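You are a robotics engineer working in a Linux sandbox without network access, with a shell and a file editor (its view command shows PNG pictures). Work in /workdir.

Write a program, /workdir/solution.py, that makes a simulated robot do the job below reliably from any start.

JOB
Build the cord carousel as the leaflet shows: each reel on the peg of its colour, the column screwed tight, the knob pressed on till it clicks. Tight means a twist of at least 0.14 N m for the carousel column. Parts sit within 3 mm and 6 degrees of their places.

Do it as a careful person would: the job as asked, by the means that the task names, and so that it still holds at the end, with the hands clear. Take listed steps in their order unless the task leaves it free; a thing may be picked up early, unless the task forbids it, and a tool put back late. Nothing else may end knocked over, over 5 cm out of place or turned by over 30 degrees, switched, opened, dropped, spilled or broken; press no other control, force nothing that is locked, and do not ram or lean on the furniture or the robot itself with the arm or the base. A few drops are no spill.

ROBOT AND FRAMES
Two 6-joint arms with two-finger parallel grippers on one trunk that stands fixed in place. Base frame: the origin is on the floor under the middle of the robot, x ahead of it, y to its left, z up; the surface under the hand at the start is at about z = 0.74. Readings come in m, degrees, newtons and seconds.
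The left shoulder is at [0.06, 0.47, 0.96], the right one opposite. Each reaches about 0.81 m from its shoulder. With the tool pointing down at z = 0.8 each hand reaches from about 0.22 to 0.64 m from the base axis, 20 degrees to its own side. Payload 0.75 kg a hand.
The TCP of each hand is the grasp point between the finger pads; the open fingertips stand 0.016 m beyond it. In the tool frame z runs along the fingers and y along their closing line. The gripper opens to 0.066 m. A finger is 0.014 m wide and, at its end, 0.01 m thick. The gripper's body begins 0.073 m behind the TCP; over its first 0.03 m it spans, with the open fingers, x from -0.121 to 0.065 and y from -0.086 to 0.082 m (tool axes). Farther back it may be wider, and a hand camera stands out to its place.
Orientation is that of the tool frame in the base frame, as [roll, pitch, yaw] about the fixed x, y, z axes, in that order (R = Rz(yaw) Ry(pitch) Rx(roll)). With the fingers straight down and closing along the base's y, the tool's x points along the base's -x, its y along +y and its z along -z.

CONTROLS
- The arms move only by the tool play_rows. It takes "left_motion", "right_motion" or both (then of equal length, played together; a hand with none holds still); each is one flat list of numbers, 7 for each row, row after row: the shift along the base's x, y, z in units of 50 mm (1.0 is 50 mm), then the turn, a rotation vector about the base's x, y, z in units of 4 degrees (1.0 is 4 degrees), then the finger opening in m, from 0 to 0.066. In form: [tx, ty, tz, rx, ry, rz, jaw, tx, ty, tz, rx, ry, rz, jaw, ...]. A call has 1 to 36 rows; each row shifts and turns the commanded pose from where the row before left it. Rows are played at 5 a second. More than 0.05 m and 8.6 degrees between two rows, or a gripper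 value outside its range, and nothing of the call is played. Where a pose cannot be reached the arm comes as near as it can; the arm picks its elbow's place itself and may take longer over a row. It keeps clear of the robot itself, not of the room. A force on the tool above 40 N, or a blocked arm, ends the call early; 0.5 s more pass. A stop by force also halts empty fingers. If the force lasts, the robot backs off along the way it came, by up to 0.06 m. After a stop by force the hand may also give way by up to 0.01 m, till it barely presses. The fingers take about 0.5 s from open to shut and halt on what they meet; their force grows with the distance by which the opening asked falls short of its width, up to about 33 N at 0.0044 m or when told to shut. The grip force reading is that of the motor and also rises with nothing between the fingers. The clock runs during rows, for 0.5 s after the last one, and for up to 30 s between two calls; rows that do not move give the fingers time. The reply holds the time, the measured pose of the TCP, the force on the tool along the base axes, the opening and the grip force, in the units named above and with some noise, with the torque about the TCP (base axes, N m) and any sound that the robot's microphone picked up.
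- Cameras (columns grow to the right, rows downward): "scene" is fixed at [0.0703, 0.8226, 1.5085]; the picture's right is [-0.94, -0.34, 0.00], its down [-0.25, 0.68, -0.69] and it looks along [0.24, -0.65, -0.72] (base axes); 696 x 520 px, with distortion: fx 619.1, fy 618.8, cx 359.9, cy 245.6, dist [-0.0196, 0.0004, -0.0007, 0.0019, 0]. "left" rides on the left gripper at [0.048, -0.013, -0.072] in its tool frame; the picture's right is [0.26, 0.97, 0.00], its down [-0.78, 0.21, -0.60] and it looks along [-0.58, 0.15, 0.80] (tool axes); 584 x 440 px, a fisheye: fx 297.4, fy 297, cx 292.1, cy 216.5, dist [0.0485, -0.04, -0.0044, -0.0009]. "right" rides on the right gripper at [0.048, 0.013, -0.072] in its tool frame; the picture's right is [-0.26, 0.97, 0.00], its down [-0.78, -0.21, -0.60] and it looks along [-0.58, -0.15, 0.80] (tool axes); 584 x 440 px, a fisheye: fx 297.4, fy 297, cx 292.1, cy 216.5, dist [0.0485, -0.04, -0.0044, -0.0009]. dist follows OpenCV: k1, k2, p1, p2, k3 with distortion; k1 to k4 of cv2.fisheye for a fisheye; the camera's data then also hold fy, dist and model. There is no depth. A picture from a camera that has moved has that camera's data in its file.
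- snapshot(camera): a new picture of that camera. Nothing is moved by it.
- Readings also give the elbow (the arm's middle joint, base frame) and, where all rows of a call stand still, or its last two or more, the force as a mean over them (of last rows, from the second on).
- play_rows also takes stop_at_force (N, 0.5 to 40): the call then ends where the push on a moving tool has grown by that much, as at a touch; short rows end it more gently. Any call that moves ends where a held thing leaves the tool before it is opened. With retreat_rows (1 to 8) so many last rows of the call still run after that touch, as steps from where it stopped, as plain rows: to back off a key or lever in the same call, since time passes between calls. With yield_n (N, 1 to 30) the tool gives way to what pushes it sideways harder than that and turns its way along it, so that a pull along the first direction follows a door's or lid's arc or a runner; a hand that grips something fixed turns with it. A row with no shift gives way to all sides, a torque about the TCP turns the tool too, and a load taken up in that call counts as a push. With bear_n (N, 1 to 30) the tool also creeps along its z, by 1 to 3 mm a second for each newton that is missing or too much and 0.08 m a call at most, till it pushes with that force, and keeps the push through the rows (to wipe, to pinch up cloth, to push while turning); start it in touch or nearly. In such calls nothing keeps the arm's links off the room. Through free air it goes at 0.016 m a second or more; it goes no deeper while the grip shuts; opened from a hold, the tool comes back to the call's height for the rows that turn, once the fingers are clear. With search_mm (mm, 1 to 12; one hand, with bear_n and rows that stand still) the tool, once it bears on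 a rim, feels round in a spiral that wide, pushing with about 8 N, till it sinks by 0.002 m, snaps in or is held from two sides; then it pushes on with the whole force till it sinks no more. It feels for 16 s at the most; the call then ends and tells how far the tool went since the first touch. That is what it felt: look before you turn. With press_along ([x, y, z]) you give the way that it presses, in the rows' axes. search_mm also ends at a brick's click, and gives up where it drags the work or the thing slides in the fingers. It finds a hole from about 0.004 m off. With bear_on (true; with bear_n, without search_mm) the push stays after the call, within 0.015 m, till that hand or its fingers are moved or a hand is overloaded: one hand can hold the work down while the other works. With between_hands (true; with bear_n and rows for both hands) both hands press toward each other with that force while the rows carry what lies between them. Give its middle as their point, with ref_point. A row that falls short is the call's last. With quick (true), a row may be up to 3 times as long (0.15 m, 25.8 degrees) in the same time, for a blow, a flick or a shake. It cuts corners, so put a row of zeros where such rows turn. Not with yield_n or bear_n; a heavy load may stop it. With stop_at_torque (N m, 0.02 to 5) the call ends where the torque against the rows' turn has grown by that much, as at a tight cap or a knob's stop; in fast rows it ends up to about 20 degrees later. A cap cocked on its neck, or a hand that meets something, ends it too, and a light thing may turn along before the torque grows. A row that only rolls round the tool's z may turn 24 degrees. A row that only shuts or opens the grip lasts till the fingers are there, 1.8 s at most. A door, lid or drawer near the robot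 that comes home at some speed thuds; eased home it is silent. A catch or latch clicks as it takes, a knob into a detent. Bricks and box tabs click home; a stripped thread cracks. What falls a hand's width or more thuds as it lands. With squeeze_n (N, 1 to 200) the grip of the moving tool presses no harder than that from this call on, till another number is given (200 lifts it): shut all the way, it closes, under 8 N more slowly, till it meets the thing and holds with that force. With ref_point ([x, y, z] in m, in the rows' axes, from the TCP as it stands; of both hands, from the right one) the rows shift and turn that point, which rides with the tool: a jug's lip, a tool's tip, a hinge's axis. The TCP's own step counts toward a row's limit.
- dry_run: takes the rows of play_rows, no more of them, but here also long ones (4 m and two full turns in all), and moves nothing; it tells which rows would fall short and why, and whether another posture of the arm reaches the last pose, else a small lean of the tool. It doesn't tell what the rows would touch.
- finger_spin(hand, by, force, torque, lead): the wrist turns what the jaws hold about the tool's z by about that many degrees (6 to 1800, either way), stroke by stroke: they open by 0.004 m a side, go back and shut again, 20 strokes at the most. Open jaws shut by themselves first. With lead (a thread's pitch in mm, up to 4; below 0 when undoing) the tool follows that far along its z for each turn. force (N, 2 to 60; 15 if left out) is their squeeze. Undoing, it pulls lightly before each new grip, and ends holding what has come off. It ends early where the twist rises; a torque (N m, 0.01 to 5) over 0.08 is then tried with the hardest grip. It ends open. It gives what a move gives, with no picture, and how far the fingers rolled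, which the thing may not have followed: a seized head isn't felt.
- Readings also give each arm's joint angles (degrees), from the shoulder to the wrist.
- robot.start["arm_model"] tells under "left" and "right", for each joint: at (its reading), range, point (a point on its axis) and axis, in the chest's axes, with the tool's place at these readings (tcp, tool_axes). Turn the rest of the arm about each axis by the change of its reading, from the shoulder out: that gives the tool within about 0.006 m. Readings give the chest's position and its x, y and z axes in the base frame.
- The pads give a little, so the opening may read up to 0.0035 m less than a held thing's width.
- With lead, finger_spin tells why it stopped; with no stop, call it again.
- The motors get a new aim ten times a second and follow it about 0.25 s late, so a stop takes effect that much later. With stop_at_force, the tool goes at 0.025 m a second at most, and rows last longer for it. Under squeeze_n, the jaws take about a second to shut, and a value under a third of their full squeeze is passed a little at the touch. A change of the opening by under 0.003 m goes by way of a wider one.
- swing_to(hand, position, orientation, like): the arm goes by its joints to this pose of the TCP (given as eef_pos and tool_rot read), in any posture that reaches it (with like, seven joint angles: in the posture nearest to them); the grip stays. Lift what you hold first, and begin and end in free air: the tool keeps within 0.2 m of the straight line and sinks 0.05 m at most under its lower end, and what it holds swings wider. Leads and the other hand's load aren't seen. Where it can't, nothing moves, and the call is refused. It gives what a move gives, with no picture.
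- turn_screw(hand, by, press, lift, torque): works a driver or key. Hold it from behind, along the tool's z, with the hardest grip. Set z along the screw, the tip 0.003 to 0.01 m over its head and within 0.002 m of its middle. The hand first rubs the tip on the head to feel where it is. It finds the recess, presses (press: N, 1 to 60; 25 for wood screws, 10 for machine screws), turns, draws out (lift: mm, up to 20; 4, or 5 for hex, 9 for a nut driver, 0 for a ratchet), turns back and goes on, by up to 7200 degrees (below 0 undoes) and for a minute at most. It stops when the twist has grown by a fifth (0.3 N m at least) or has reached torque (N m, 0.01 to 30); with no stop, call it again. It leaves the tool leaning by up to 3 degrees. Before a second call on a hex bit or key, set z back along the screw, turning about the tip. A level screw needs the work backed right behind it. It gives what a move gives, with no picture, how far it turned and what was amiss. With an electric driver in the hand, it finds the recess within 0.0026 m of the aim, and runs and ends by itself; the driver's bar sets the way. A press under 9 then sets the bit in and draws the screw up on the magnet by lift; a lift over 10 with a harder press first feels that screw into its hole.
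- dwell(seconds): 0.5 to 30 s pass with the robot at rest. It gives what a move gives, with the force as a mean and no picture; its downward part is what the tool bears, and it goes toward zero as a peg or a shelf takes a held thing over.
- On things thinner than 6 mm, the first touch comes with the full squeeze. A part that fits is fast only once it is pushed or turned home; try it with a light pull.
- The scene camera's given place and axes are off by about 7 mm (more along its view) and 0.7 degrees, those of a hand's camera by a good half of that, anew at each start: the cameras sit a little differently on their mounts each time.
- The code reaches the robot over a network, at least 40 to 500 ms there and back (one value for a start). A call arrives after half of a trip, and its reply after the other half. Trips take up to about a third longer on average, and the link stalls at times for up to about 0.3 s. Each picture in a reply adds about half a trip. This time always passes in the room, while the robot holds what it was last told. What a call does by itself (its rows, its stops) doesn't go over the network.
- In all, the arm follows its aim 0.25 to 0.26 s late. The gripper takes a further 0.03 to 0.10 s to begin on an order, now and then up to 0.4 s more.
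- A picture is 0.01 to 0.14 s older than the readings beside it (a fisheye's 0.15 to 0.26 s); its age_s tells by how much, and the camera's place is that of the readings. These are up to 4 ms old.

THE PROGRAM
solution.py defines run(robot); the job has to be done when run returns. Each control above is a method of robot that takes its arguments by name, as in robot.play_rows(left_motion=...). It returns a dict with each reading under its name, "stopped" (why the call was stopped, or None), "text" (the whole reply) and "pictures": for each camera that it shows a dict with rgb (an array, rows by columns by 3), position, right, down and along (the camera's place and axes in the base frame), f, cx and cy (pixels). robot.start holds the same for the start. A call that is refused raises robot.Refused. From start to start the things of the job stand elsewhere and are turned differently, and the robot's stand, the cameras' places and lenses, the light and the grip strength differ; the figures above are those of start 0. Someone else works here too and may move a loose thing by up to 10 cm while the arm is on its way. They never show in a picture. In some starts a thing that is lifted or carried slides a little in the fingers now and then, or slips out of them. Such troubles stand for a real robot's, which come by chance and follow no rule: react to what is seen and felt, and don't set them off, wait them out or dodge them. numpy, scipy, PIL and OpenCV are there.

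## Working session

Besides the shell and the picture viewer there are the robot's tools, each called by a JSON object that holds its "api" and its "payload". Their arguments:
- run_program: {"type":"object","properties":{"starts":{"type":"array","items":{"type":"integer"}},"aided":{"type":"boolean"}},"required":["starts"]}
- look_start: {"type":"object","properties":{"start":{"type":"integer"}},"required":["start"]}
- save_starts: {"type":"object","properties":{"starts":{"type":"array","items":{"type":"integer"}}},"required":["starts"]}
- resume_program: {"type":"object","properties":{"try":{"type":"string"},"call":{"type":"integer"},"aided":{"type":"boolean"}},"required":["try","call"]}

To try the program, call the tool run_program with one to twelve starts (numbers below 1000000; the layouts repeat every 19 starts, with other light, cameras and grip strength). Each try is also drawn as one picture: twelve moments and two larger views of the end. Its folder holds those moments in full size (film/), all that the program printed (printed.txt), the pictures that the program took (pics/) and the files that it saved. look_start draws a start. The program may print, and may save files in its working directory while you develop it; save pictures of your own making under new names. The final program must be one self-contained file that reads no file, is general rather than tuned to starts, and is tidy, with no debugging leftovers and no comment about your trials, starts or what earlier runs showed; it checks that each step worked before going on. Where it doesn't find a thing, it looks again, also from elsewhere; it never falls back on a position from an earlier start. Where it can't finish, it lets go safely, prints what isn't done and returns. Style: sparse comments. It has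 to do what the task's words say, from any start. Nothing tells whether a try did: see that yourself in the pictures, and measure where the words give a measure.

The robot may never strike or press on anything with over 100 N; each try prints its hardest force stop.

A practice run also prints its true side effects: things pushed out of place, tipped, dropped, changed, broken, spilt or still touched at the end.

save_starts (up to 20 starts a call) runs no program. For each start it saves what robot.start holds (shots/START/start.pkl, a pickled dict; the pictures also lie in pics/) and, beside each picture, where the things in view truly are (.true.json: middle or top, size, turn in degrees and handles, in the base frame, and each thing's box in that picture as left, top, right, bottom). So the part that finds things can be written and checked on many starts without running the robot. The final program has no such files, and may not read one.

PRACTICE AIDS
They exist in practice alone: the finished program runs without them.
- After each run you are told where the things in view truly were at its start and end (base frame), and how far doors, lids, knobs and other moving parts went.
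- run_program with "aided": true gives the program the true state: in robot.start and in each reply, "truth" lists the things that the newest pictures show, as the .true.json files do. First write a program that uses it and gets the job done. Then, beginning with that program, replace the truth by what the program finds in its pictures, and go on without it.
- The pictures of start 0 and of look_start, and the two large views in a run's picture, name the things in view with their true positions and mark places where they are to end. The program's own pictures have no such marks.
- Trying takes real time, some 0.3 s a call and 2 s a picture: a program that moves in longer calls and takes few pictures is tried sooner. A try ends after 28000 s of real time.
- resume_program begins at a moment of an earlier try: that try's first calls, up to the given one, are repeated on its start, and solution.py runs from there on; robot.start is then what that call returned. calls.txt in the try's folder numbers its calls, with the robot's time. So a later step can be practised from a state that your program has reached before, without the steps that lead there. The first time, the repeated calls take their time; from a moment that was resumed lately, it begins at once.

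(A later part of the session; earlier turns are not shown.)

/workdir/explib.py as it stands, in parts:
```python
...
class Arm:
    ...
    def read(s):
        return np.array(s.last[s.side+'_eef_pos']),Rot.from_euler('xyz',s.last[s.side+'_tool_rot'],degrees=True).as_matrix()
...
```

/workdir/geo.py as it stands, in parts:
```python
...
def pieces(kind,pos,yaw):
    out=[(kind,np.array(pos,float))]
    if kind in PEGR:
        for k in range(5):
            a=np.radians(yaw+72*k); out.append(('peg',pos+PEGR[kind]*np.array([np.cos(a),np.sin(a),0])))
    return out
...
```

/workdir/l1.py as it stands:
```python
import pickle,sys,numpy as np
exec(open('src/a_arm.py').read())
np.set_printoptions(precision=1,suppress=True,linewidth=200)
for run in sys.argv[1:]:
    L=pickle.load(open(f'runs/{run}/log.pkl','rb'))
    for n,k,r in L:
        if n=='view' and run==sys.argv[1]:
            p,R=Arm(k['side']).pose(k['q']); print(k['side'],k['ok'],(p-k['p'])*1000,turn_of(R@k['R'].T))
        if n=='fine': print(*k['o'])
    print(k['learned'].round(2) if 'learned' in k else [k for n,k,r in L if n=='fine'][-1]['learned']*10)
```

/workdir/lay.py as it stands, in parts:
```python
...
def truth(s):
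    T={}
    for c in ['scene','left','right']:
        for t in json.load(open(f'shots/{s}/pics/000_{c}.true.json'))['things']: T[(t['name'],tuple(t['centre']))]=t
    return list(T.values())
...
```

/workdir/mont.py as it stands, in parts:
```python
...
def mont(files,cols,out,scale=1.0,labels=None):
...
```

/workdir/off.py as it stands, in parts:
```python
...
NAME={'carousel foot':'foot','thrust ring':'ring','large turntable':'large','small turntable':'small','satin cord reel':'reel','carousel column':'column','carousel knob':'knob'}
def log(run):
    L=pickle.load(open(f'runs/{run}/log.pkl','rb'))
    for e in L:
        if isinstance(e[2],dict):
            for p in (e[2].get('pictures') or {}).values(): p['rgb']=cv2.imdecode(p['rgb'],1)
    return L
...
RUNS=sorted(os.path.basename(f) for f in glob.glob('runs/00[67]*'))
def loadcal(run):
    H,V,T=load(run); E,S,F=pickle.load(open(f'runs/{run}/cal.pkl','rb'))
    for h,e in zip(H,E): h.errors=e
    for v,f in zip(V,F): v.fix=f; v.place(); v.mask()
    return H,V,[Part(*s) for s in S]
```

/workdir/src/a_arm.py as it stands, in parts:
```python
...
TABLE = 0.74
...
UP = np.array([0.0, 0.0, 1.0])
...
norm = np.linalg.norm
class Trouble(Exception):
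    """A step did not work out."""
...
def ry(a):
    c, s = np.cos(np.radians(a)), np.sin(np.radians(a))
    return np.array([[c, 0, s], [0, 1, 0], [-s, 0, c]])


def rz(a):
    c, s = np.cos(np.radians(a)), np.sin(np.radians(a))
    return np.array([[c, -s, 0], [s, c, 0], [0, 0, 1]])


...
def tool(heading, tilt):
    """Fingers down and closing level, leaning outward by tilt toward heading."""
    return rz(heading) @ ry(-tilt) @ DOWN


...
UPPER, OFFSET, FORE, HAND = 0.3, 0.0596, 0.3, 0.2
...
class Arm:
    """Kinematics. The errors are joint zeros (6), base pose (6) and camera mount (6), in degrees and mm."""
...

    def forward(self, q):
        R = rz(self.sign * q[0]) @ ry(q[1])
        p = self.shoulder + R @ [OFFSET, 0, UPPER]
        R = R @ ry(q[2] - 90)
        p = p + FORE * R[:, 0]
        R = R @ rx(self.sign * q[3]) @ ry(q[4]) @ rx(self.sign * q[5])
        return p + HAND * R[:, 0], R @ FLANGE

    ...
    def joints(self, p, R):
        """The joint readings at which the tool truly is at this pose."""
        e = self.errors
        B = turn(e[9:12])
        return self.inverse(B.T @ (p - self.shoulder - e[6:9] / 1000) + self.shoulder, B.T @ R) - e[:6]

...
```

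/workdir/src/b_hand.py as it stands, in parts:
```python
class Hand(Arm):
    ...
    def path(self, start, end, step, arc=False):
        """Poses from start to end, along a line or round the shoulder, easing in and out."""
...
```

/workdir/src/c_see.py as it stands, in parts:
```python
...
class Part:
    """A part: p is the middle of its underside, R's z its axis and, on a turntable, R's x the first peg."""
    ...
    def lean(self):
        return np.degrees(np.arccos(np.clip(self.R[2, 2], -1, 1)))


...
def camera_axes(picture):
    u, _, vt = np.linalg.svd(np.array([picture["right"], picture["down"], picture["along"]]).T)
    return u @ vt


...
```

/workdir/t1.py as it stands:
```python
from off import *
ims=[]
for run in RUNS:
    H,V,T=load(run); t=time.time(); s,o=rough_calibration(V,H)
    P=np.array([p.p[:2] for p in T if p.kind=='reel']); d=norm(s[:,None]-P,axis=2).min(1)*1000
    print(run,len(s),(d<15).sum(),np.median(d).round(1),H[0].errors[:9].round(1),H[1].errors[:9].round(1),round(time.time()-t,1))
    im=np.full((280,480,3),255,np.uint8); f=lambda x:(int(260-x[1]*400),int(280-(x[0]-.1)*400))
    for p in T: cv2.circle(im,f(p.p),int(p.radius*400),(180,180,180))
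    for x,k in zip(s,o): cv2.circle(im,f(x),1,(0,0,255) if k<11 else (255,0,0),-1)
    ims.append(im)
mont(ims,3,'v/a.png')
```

View /workdir/v/lay.png

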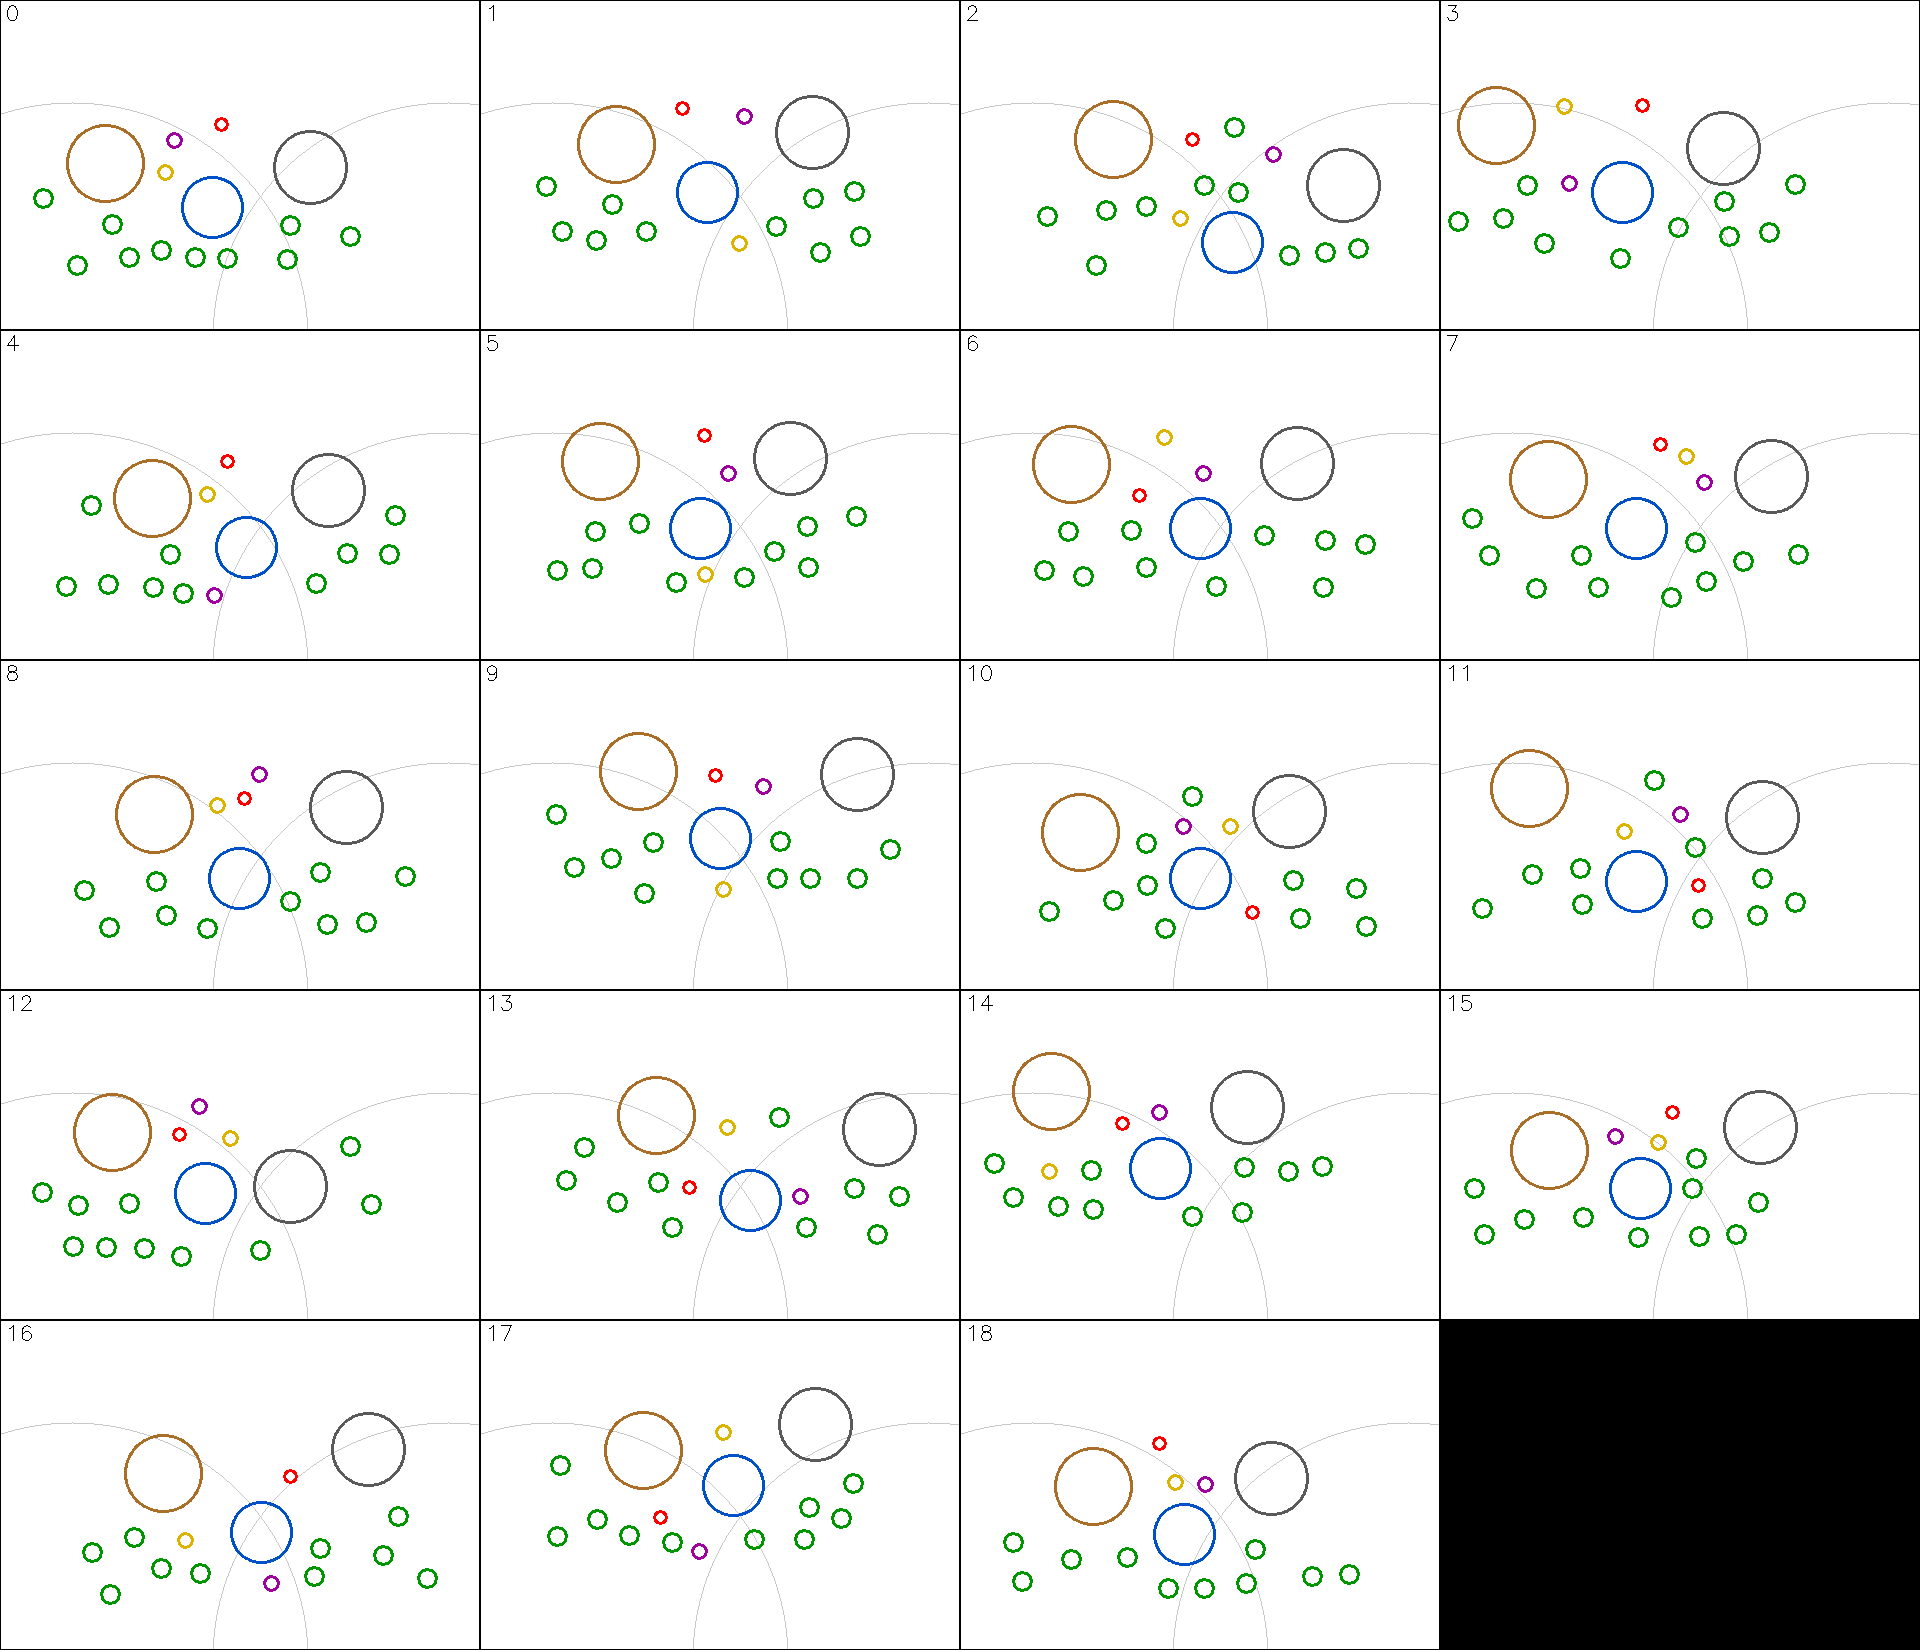

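View /workdir/start0/pics/000_scene.png

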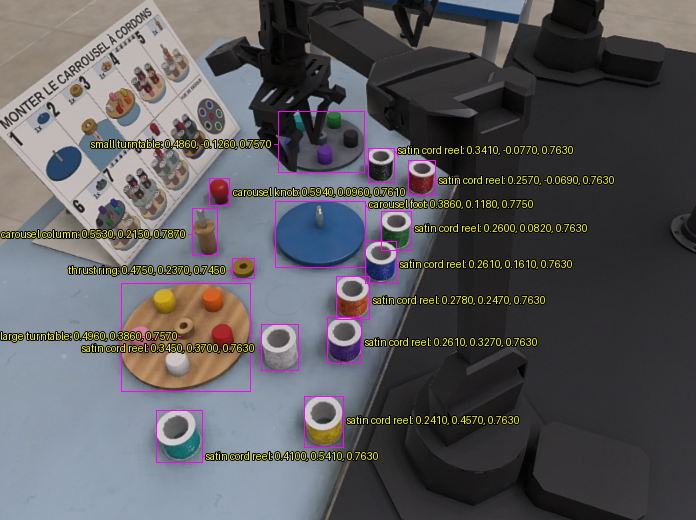

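```bash
cd /workdir && mkdir -p old && mv V4_*.pkl ba*.py design.py e[1-4].py em*.py explib.py fing.py fr*.npy geo.py h[12].py kin.py l1.py o*.txt st*.py t1.py t3.py tints.pkl old/ && cat > src/e_plan.py <<'EOF'


# ---------------------------------------------------------------- planning

# Width at the grip, lowest point of the fingers over the part's underside, grip point along the tool's z.
GRIPS = {"foot": (0.012, 0.026, 0.004), "ring": (0.036, 0.0015, 0.011), "large": (0.028, 0.0095, 0.011),
         "small": (0.028, 0.0095, 0.011), "reel": (0.049, 0.016, 0.004), "column": (0.012, 0.059, 0.004),
         "knob": (0.033, 0.014, 0.004)}
WIDE, LOOSE = 0.017, 0.01
TILTS = (0, 8, 16, 23, 30, 36)
# The gripper's body, camera and wrist as balls in the tool frame.
BODY = np.array([(-113 + 17 * i, -78 + 17.3 * j, z, 8) for i in range(11) for j in range(10) for z in (-81, -100, -120)
                 if z == -81 or i in (0, 10) or j in (0, 9)]
                + [(54, y, -80, 16) for y in (-13, 13)] + [(0, 0, z, 42) for z in (-150, -175, -200)]) / 1000
POSTS = {kind: [(r, z) for r, z in shape if r > 0 and (shape >= (r, z)).all(1).sum() == 1] for kind, shape in SHAPE.items()}


def grasp(kind, p, heading, tilt):
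    """The tool's pose that holds an upright part standing at p."""
    _, low, deep = GRIPS[kind]
    R = tool(heading, tilt)
    return p + (low - (0.016 - deep) * R[2, 2] + 0.007 * abs(R[2, 0])) * UP - deep * R[:, 2], R


def backed(kind, p, R, by=0.014):
    """The tool drawn back from a grasp till its fingertips are that far above the part."""
    way = UP - R[:, 2]
    return p + way / way[2] * (SHAPE[kind][:, 1].max() - GRIPS[kind][1] + by), R


def tool_balls(jaw):
    fingers = [(x, side * (jaw / 2 + y), z, 0) for z, x0, x1, y0, y1 in FINGER
               for x in np.linspace(x0, x1, 3) for y in (y0, y1) for side in (-1, 1)]
    return np.vstack([fingers, BODY])


def part_balls(part):
    """A held part as balls in its own frame."""
    a = np.radians(np.arange(0, 360, 10 if part.radius > 0.05 else 45))
    return np.vstack([np.c_[r * np.cos(a), r * np.sin(a), 0 * a + z, 0 * a]
                      for r in np.arange(SHAPE[part.kind][0, 0], 0, -0.02) for z in (0, min(part.height, 0.034))])


class Room:
    """What the arms keep clear of: the parts as upright posts, and the leaflet that leans back behind them."""

    def __init__(self, parts, wall, floor=TABLE):
        rows = [(0, 0, 0, 1)]
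        for part in parts:
            if part.lean() < 15:
                rows += [(*p[:2], r, p[2] + z) for kind, p in part.pieces() for r, z in POSTS[kind]]
            else:
                middle, r = part.p + part.R[:, 2] * part.height / 2, np.hypot(part.radius, part.height / 2)
                rows.append((*middle[:2], r, middle[2] + part.radius))
        self.posts, self.wall = np.array([row for row in rows if row[3] > floor]), wall

    def gap(self, hand, p, R, balls):
        wrist = p - HAND * R[:, 2]
        forearm = wrist + np.outer([0.15, 0.3], hand.elbow(hand.joints(p, R)) - wrist)
        c, r = np.vstack([p + balls[:, :3] @ R.T, forearm]), np.r_[balls[:, 3], 0.035, 0.035]
        posts = self.posts[norm(self.posts[:, :2] - p[:2], axis=1) < 0.3]
        out = np.hypot(c[:, :1] - posts[:, 0], c[:, 1:2] - posts[:, 1]) - posts[:, 2]
        over = c[:, 2:] - posts[:, 3]
        gaps = np.where((out > 0) & (over > 0), np.hypot(out, over), np.maximum(out, over)).min(1, initial=1)
        leaflet = np.maximum((self.wall - c[:, 0]) * 0.89 + (c[:, 2] - TABLE) * 0.45, c[:, 2] - TABLE - 0.28)
        return (np.minimum(gaps, leaflet) - r).min()


def stances(hand, kind, p, parts, wall, spare, rise, tilts=TILTS):
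    """By tilt: the cost and heading of the best way to have the hand on a part at p and to raise it."""
    found, balls = {}, tool_balls(GRIPS[kind][0] + spare)
    room = Room(parts, wall, p[2] + GRIPS[kind][1] - 0.0005)
    for tilt in tilts:
        for offset in sorted(range(-120, 121, 12), key=abs):
            cost = (tilt / 20) ** 2 + (offset / 70) ** 2
            if cost > found.get(tilt, (np.inf,))[0]:
                break
            heading = hand.heading(p) + offset
            q, R = grasp(kind, p, heading, tilt)
            hover = backed(kind, q, R)[0]
            slack = min(hand.slack(at, R) for at in (q, hover, q + rise * UP))
            if slack < 0:
                continue
            gap = min(room.gap(hand, at, R, balls) for at in (q, (q + hover) / 2, hover, q + rise * UP))
            cost += max(0, 1 - slack / 12) ** 2 * 2 + max(0, 0.008 - gap) * 1000
            if gap > 0.004 and cost < found.get(tilt, (np.inf,))[0]:
                found[tilt] = cost, heading
    return found


def pairing(takes, puts):
    """The cheapest cost, hand, tilt and two headings that serve both ends of a move, or None."""
    return min(((takes[hand][tilt][0] + cost, hand, tilt, takes[hand][tilt][1], heading)
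                for hand in puts for tilt, (cost, heading) in puts[hand].items() if tilt in takes[hand]),
               key=lambda plan: plan[0], default=None)


def route(hand, goal, room, balls, step):
    """The lowest clear way to a pose: up, round the shoulder (drawn in if need be) and down."""
    start, best = (hand.p, hand.R), (-np.inf, None)
    ends = [room.gap(hand, *pose, balls) for pose in (start, goal)]
    low = max(start[0][2], goal[0][2])
    for rise, pull in sorted(np.ndindex(16, 4), key=lambda way: way[0] + 2.5 * way[1]):
        tops = [(np.r_[p[:2], low + 0.015 * rise] - 0.04 * pull * rz(hand.heading(p))[:, 0], R) for p, R in (start, goal)]
        corners, poses, margin = [start, *tops, goal], [], 0
        for k in range(3):
            if k == 1 or norm(corners[k + 1][0] - corners[k][0]) > 1e-4:
                leg = hand.path(corners[k], corners[k + 1], 0.018, k == 1)
                wanted = 0.02 if k == 1 else min(0.02, ends[k // 2] - 0.002)
                if min(hand.slack(*pose) for pose in leg) < min(-2, hand.slack(*start), hand.slack(*goal)) - 1:
                    margin = -np.inf
                    break
                wants = [min(wanted, *(end - 0.002 + 0.3 * norm(pose[0] - p) for end, (p, _) in zip(ends, (start, goal))))
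                         for pose in leg]
                margin = min(margin, *(room.gap(hand, *pose, balls) - want for pose, want in zip(leg, wants)))
                poses += poses[-1:] + hand.path(corners[k], corners[k + 1], step, k == 1)
        if margin >= 0:
            return poses
        best = max(best, (margin, poses), key=lambda way: way[0])
    if best[0] < -0.012:
        raise Trouble("there is no clear way for the arm")
    return best[1]
EOF
python - <<'EOF'
import re
s=open('/workdir/src/a_arm.py').read()
s=s.replace('''    def forward(self, q):
        R = rz(self.sign * q[0]) @ ry(q[1])
        p = self.shoulder + R @ [OFFSET, 0, UPPER]
        R = R @ ry(q[2] - 90)
        p = p + FORE * R[:, 0]
''','''    def elbow(self, q):
        return self.shoulder + rz(self.sign * q[0]) @ ry(q[1]) @ [OFFSET, 0, UPPER]

    def forward(self, q):
        R = rz(self.sign * q[0]) @ ry(q[1] + q[2] - 90)
        p = self.elbow(q) + FORE * R[:, 0]
''')
open('/workdir/src/a_arm.py','w').write(s)
EOF
cat > t4.py <<'EOF'
from off import *
from lay import truth
def layout(s):
    P=[Part(NAME[t['name']],t['centre'][:2]+[TABLE],rz(t['yaw']-90)) for t in truth(s) if t['name'] in NAME]
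    return P
H=[Arm('left'),Arm('right')]
for s in range(19):
    P=layout(s); wall=max(p.p[0]+p.radius for p in P)+.025; t=time.time(); o=''
    for p in P:
        st=[stances(h,p.kind,p.p,P,wall,WIDE,.06) for h in H]
        o+=' '+p.kind[:2]+':'+'/'.join(str(min(x,key=lambda k:x[k][0])) if x else '-' for x in st)
    print(s,len(P),'%.1f'%(time.time()-t),o)
EOF
export OMP_NUM_THREADS=1; python t4.py
```

```text
0 16 3.8  fo:0/30 ri:8/- la:0/- re:8/0 re:0/- re:0/- re:-/0 re:0/- sm:-/0 re:0/8 re:0/- re:0/30 re:0/- re:16/0 co:0/- kn:23/-
1 16 3.5  fo:0/23 ri:0/0 la:0/- re:-/0 re:0/- re:0/- re:-/0 re:0/- sm:-/8 re:-/0 re:0/- re:16/0 re:0/- re:-/0 co:-/- kn:23/-
2 16 3.6  fo:0/0 ri:0/23 la:0/- re:-/0 re:0/- re:0/- re:30/0 re:8/23 sm:-/0 re:16/0 re:0/- re:-/- re:0/- re:-/0 co:-/0 kn:23/-
3 16 2.4  fo:0/- ri:8/- la:0/- re:16/0 re:0/36 re:0/- re:36/0 re:0/- sm:-/16 re:0/8 re:0/- re:-/0 re:0/- re:8/0 co:0/- kn:30/-
4 16 2.3  fo:0/8 ri:0/- la:0/- re:23/0 re:0/- re:0/- re:-/0 re:0/- sm:-/0 re:0/- re:0/- re:-/0 re:0/- re:-/0 co:0/8 kn:23/-
5 16 2.0  fo:0/30 ri:0/16 la:0/- re:16/0 re:0/30 re:0/- re:-/0 re:0/- sm:-/16 re:0/0 re:0/- re:-/0 re:0/- re:36/0 co:23/36 kn:36/-
6 16 1.8  fo:0/16 ri:30/- la:0/- re:30/0 re:0/- re:0/- re:-/0 re:0/0 sm:-/8 re:0/- re:0/- re:-/0 re:0/- re:-/0 co:23/36 kn:0/-
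7 16 2.0  fo:0/- ri:-/- la:0/- re:-/0 re:0/- re:0/- re:23/0 re:0/- sm:-/0 re:0/8 re:0/- re:0/0 re:0/- re:0/8 co:30/23 kn:30/-
8 16 2.6  fo:0/8 ri:16/- la:0/- re:30/0 re:0/16 re:0/- re:-/0 re:0/- sm:-/0 re:8/0 re:0/- re:36/0 re:0/- re:-/0 co:-/- kn:30/-
9 16 1.9  fo:8/23 ri:0/8 la:16/- re:-/0 re:0/- re:0/- re:-/0 re:0/- sm:-/8 re:23/0 re:0/- re:36/0 re:0/- re:-/0 co:-/30 kn:36/-
10 16 2.3  fo:0/8 ri:30/16 la:0/- re:-/0 re:0/- re:0/- re:-/0 re:0/16 sm:-/0 re:-/- re:0/- re:-/0 re:0/- re:36/0 co:0/36 kn:8/0
11 16 1.9  fo:0/36 ri:0/- la:0/- re:23/0 re:23/- re:0/- re:36/0 re:0/- sm:-/0 re:0/0 re:0/- re:8/16 re:0/- re:-/0 co:16/36 kn:0/0
12 16 2.2  fo:0/36 ri:16/- la:0/- re:0/36 re:0/- re:0/- re:-/0 re:0/- sm:23/0 re:0/- re:0/- re:-/0 re:0/- re:0/0 co:16/- kn:0/-
13 16 2.2  fo:8/0 ri:30/- la:8/- re:-/23 re:0/36 re:0/- re:-/0 re:0/- sm:-/0 re:30/0 re:0/- re:-/0 re:0/- re:-/0 co:36/0 kn:0/36
14 16 2.2  fo:0/- ri:0/- la:8/- re:0/16 re:0/- re:0/- re:-/0 re:0/- sm:-/30 re:8/0 re:0/- re:30/8 re:0/- re:-/0 co:16/- kn:0/-
15 16 2.7  fo:0/- ri:8/- la:0/- re:16/0 re:0/- re:0/- re:36/0 re:0/30 sm:-/8 re:8/8 re:0/- re:16/23 re:0/- re:0/0 co:0/- kn:30/-
16 16 2.5  fo:8/0 ri:0/- la:0/- re:30/0 re:0/23 re:0/- re:-/0 re:0/- sm:-/0 re:16/0 re:0/- re:-/0 re:0/- re:-/0 co:0/0 kn:-/16
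17 16 2.2  fo:16/23 ri:-/- la:8/- re:36/0 re:0/- re:0/- re:-/0 re:0/- sm:-/23 re:8/0 re:0/- re:-/0 re:0/- re:-/0 co:0/16 kn:0/-
18 16 2.3  fo:0/23 ri:8/- la:0/- re:8/0 re:0/- re:0/- re:-/0 re:0/16 sm:-/8 re:16/0 re:0/- re:0/0 re:0/- re:-/0 co:16/23 kn:23/-
```

```bash
cd /workdir && python - <<'EOF'
s=open('src/e_plan.py').read()
s=s.replace("TILTS = (0, 8, 16, 23, 30, 36)","TILTS = (0, 8, 16, 23, 30, 36, 42, 48, 55)")
s=s.replace("        return (np.minimum(gaps, leaflet) - r).min()","        return (np.min([gaps, leaflet, c[:, 2] - TABLE + (r == 0)], 0) - r).min()")
open('src/e_plan.py','w').write(s)
EOF
cat >> t4.py <<'EOF'
    for p in P:
        if not any(stances(h,p.kind,p.p,P,wall,WIDE,.06) for h in H):
            print('   ',p.kind,p.p,wall,'nowall',[stances(h,p.kind,p.p,P,2,WIDE,.06).keys() for h in H],'alone',[stances(h,p.kind,p.p,[p],wall,WIDE,.06).keys() for h in H])
EOF
export OMP_NUM_THREADS=1; python t4.py | grep -E '^ |-/-' | cut -c1-330
```

```text
2 16 4.1  fo:0/0 ri:0/23 la:0/- re:-/0 re:0/- re:0/- re:30/0 re:8/23 sm:-/0 re:16/0 re:0/- re:-/- re:0/- re:-/0 co:-/0 kn:23/-
    reel [ 0.59 -0.04  0.74] 0.678 nowall [dict_keys([]), dict_keys([])] alone [dict_keys([]), dict_keys([30, 36, 42, 48, 55])]
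10 16 4.3  fo:0/8 ri:30/16 la:0/- re:-/0 re:0/- re:0/- re:-/0 re:0/16 sm:-/0 re:-/- re:0/- re:-/0 re:0/- re:36/0 co:0/36 kn:8/0
    reel [0.56 0.07 0.74] 0.641 nowall [dict_keys([]), dict_keys([])] alone [dict_keys([16, 23, 30, 36, 42, 48, 55]), dict_keys([])]
17 16 4.3  fo:16/23 ri:-/- la:8/- re:36/0 re:0/- re:0/- re:-/0 re:0/- sm:-/23 re:8/0 re:0/- re:-/0 re:0/- re:-/0 co:0/16 kn:0/-
    ring [0.62 0.04 0.74] 0.759 nowall [dict_keys([]), dict_keys([])] alone [dict_keys([42, 48]), dict_keys([])]
```

```bash
cd /workdir && ls runs runs/007_start1 runs/007_start1/film && python - <<'EOF'
from mont import mont
import cv2
ims=[cv2.imread(f'shots/{s}/pics/000_scene.png')[0:260,120:520] for s in (1,2,3,4,5,6)]
ims=[(255*(i/255.)**.55).astype('uint8') for i in ims]
mont(ims,3,'v/a.png',1.5)
EOF
```

```text
runs:
002_start0
003_start0
004_start0
004_start10
004_start7
005_start0
005_start7
006_start0
006_start17
006_start3
007_start1
007_start11
007_start12
007_start14
007_start2
007_start5
007_start8
007_start9

runs/007_start1:
cal.pkl
calls.txt
film
film.png
log.pkl
pics
printed.txt
solution.py

runs/007_start1/film:
00_0s.png
01_13s.png
02_19s.png
03_33s.png
04_46s.png
05_61s.png
06_68s.png
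07_81s.png
08_92s.png
09_103s.png
10_109s.png
11_116s.png
```

View /workdir/v/a.png

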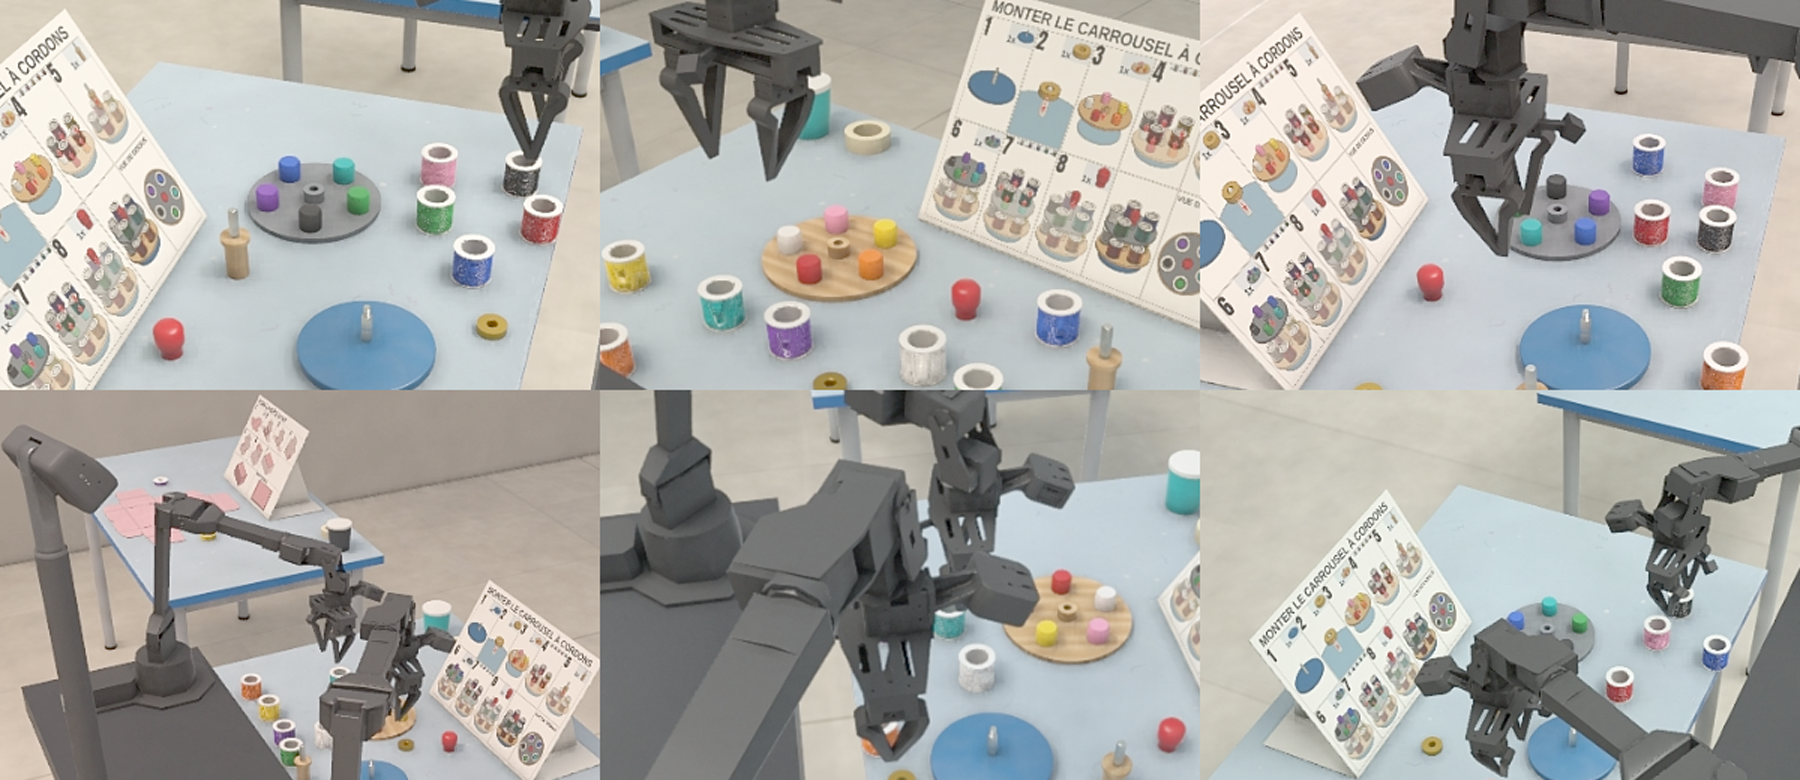

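```bash
cd /workdir && cat > t5.py <<'EOF'
from off import *
BOX=[(-42,30,-72,72,-103,-73),(-121,-40,-27,27,-165,-98),(-36,36,-36,36,-200,-103),(42,68,-26,26,-95,-66)]
ims=[]
for run in RUNS:
    L=log(run); H,V,S=loadcal(run); pic=L[0][2]['pictures']['scene']
    class R0: start=L[0][2]
    im=cv2.resize((255*(pic['rgb'][:,:,::-1]/255.)**.55).astype('uint8'),None,fx=2,fy=2,interpolation=cv2.INTER_CUBIC)
    C=camera_axes(pic)
    def pr(X):
        K=np.array([[pic['f'],0,pic['cx']],[0,pic.get('fy',pic['f']),pic['cy']],[0,0,1]])
        return cv2.projectPoints((np.array(X,float)-pic['position'])@C,np.zeros(3),np.zeros(3),K,np.array(pic.get('dist',[0]*5),float))[0][:,0]*2
    for h in H:
        h.read(L[0][2]); j=im.copy()
        for b in BOX:
            X=np.array([(x,y,z) for x in b[:2] for y in b[2:4] for z in b[4:]])/1000; u=pr(h.p+X@h.R.T).astype(int)
            for a in range(8):
                for k in (1,2,4): cv2.line(j,tuple(u[a]),tuple(u[a^k]),(0,255,0),1)
        for s in (-1,1): cv2.circle(j,tuple(pr([h.p+h.R@[0,s*.033,.016]])[0].astype(int)),3,(0,0,255),-1)
        c=pr([h.p+h.R@[-.02,0,-.09]])[0].astype(int)
        if 150<c[0]<1240 and 100<c[1]<890: ims.append(cv2.getRectSubPix(j,(400,400),tuple(map(float,c))))
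print(len(ims)); mont(ims[:12],4,'v/a.png')
EOF
python t5.py
```

```text
14
```

View /workdir/v/a.png

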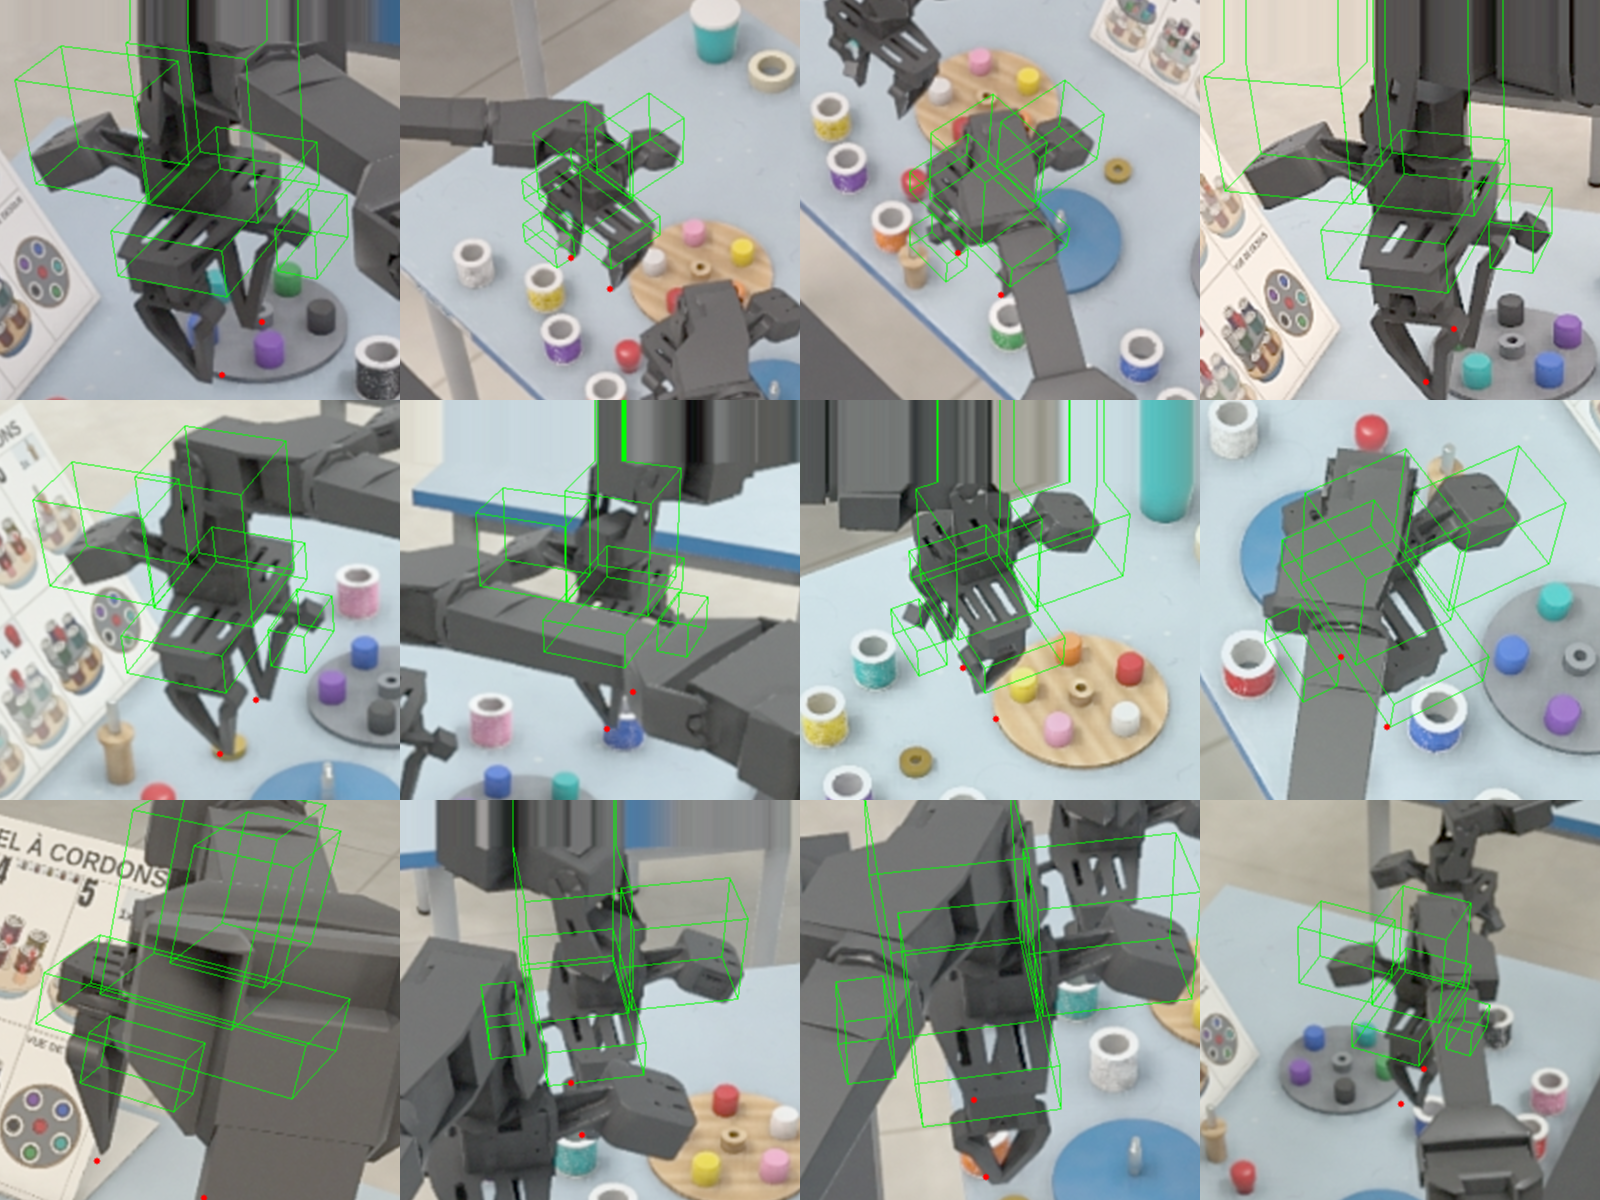

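```bash
cd /workdir && python - <<'EOF'
s=open('src/e_plan.py').read()
a=s.index("# The gripper's body, camera"); b=s.index("POSTS =")
s=s[:a]+'''# The gripper's rail, the housing on its far side, the camera and the wrist, as balls in the tool frame.
BODY = np.array([(x, y, z, 10) for x in range(-32, 21, 13) for y in range(-77, 78, 14) for z in (-82, -96)]
                + [(x, y, z, 15) for x in range(-108, -40, 15) for y in (-14, 0, 14) for z in (-105, -125)]
                + [(54, y, -80, 16) for y in (-13, 0, 13)] + [(38, 0, -92, 16)]
                + [(0, 0, z, 42) for z in range(-125, -201, -25)]) / 1000
'''+s[b:]
open('src/e_plan.py','w').write(s)
EOF
export OMP_NUM_THREADS=1; python t4.py | cut -c1-330
```

```text
0 16 3.8  fo:0/30 ri:0/- la:0/- re:8/0 re:0/- re:0/- re:-/0 re:0/- sm:-/0 re:0/8 re:0/- re:0/30 re:0/- re:16/0 co:0/- kn:23/-
1 16 3.6  fo:0/23 ri:0/0 la:0/- re:42/0 re:0/- re:0/- re:-/0 re:0/- sm:-/8 re:-/0 re:0/- re:16/0 re:0/- re:-/0 co:48/42 kn:23/-
2 16 3.8  fo:0/0 ri:0/23 la:0/- re:-/0 re:0/- re:0/- re:30/0 re:8/23 sm:-/0 re:16/0 re:0/- re:-/30 re:0/- re:-/0 co:-/0 kn:23/-
3 16 3.7  fo:0/- ri:8/- la:0/- re:16/0 re:0/36 re:0/- re:36/0 re:0/- sm:42/16 re:0/8 re:0/- re:-/0 re:0/- re:8/0 co:0/- kn:30/-
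4 16 4.3  fo:0/8 ri:0/- la:0/- re:23/0 re:0/- re:0/- re:-/0 re:0/- sm:-/0 re:0/- re:0/- re:-/0 re:0/- re:-/0 co:0/8 kn:23/-
5 16 4.0  fo:0/30 ri:0/16 la:0/- re:16/0 re:0/30 re:0/- re:-/0 re:0/- sm:-/16 re:0/0 re:0/- re:-/0 re:0/- re:36/0 co:23/36 kn:36/-
6 16 3.6  fo:0/16 ri:30/- la:0/- re:30/0 re:0/- re:0/- re:-/0 re:0/0 sm:-/8 re:0/42 re:0/- re:-/0 re:0/- re:-/0 co:23/36 kn:0/-
7 16 3.7  fo:0/48 ri:42/- la:0/- re:-/0 re:0/- re:0/- re:23/0 re:0/- sm:-/0 re:0/8 re:0/- re:0/0 re:0/- re:0/8 co:30/23 kn:30/-
8 16 3.9  fo:0/8 ri:16/- la:0/- re:30/0 re:0/16 re:0/- re:-/0 re:0/- sm:-/0 re:8/0 re:0/- re:36/0 re:0/- re:-/0 co:48/48 kn:30/48
9 16 3.5  fo:8/23 ri:0/8 la:16/- re:-/0 re:0/- re:0/- re:-/0 re:0/- sm:-/8 re:23/0 re:0/- re:36/0 re:0/- re:-/0 co:-/30 kn:36/-
10 16 4.1  fo:0/8 ri:23/16 la:0/- re:-/0 re:0/42 re:0/- re:-/0 re:0/16 sm:-/0 re:16/- re:0/- re:-/0 re:0/- re:36/0 co:0/36 kn:8/0
11 16 3.8  fo:0/36 ri:0/- la:0/- re:23/0 re:23/- re:0/- re:36/0 re:0/- sm:-/0 re:0/0 re:0/- re:8/16 re:0/- re:-/0 co:16/36 kn:0/0
12 16 4.2  fo:0/36 ri:16/- la:0/- re:0/36 re:0/- re:0/- re:-/0 re:0/- sm:23/0 re:0/- re:0/- re:-/0 re:0/- re:0/0 co:16/- kn:0/-
13 16 3.7  fo:8/0 ri:30/42 la:8/- re:-/23 re:0/36 re:0/- re:-/0 re:0/- sm:-/0 re:30/0 re:0/- re:-/0 re:0/- re:-/0 co:36/0 kn:0/36
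14 16 3.8  fo:0/- ri:0/- la:8/- re:0/16 re:0/- re:0/- re:-/0 re:0/- sm:-/30 re:8/0 re:0/- re:30/8 re:0/- re:-/0 co:16/- kn:0/-
15 16 3.7  fo:0/42 ri:8/- la:0/- re:16/0 re:0/- re:0/- re:36/0 re:0/30 sm:-/8 re:8/8 re:0/- re:16/23 re:0/- re:0/0 co:0/- kn:30/-
16 16 4.1  fo:8/0 ri:0/- la:0/- re:30/0 re:0/23 re:0/- re:-/0 re:0/- sm:-/0 re:23/0 re:0/- re:-/0 re:0/- re:-/0 co:0/0 kn:48/16
17 16 4.3  fo:16/23 ri:42/- la:8/- re:36/0 re:0/- re:0/- re:-/0 re:0/- sm:-/23 re:8/0 re:0/- re:-/0 re:0/- re:-/0 co:0/16 kn:0/-
18 16 3.9  fo:0/23 ri:8/- la:0/- re:8/0 re:0/- re:0/- re:-/0 re:0/16 sm:-/8 re:16/0 re:0/- re:0/0 re:0/- re:-/0 co:16/23 kn:16/-
```

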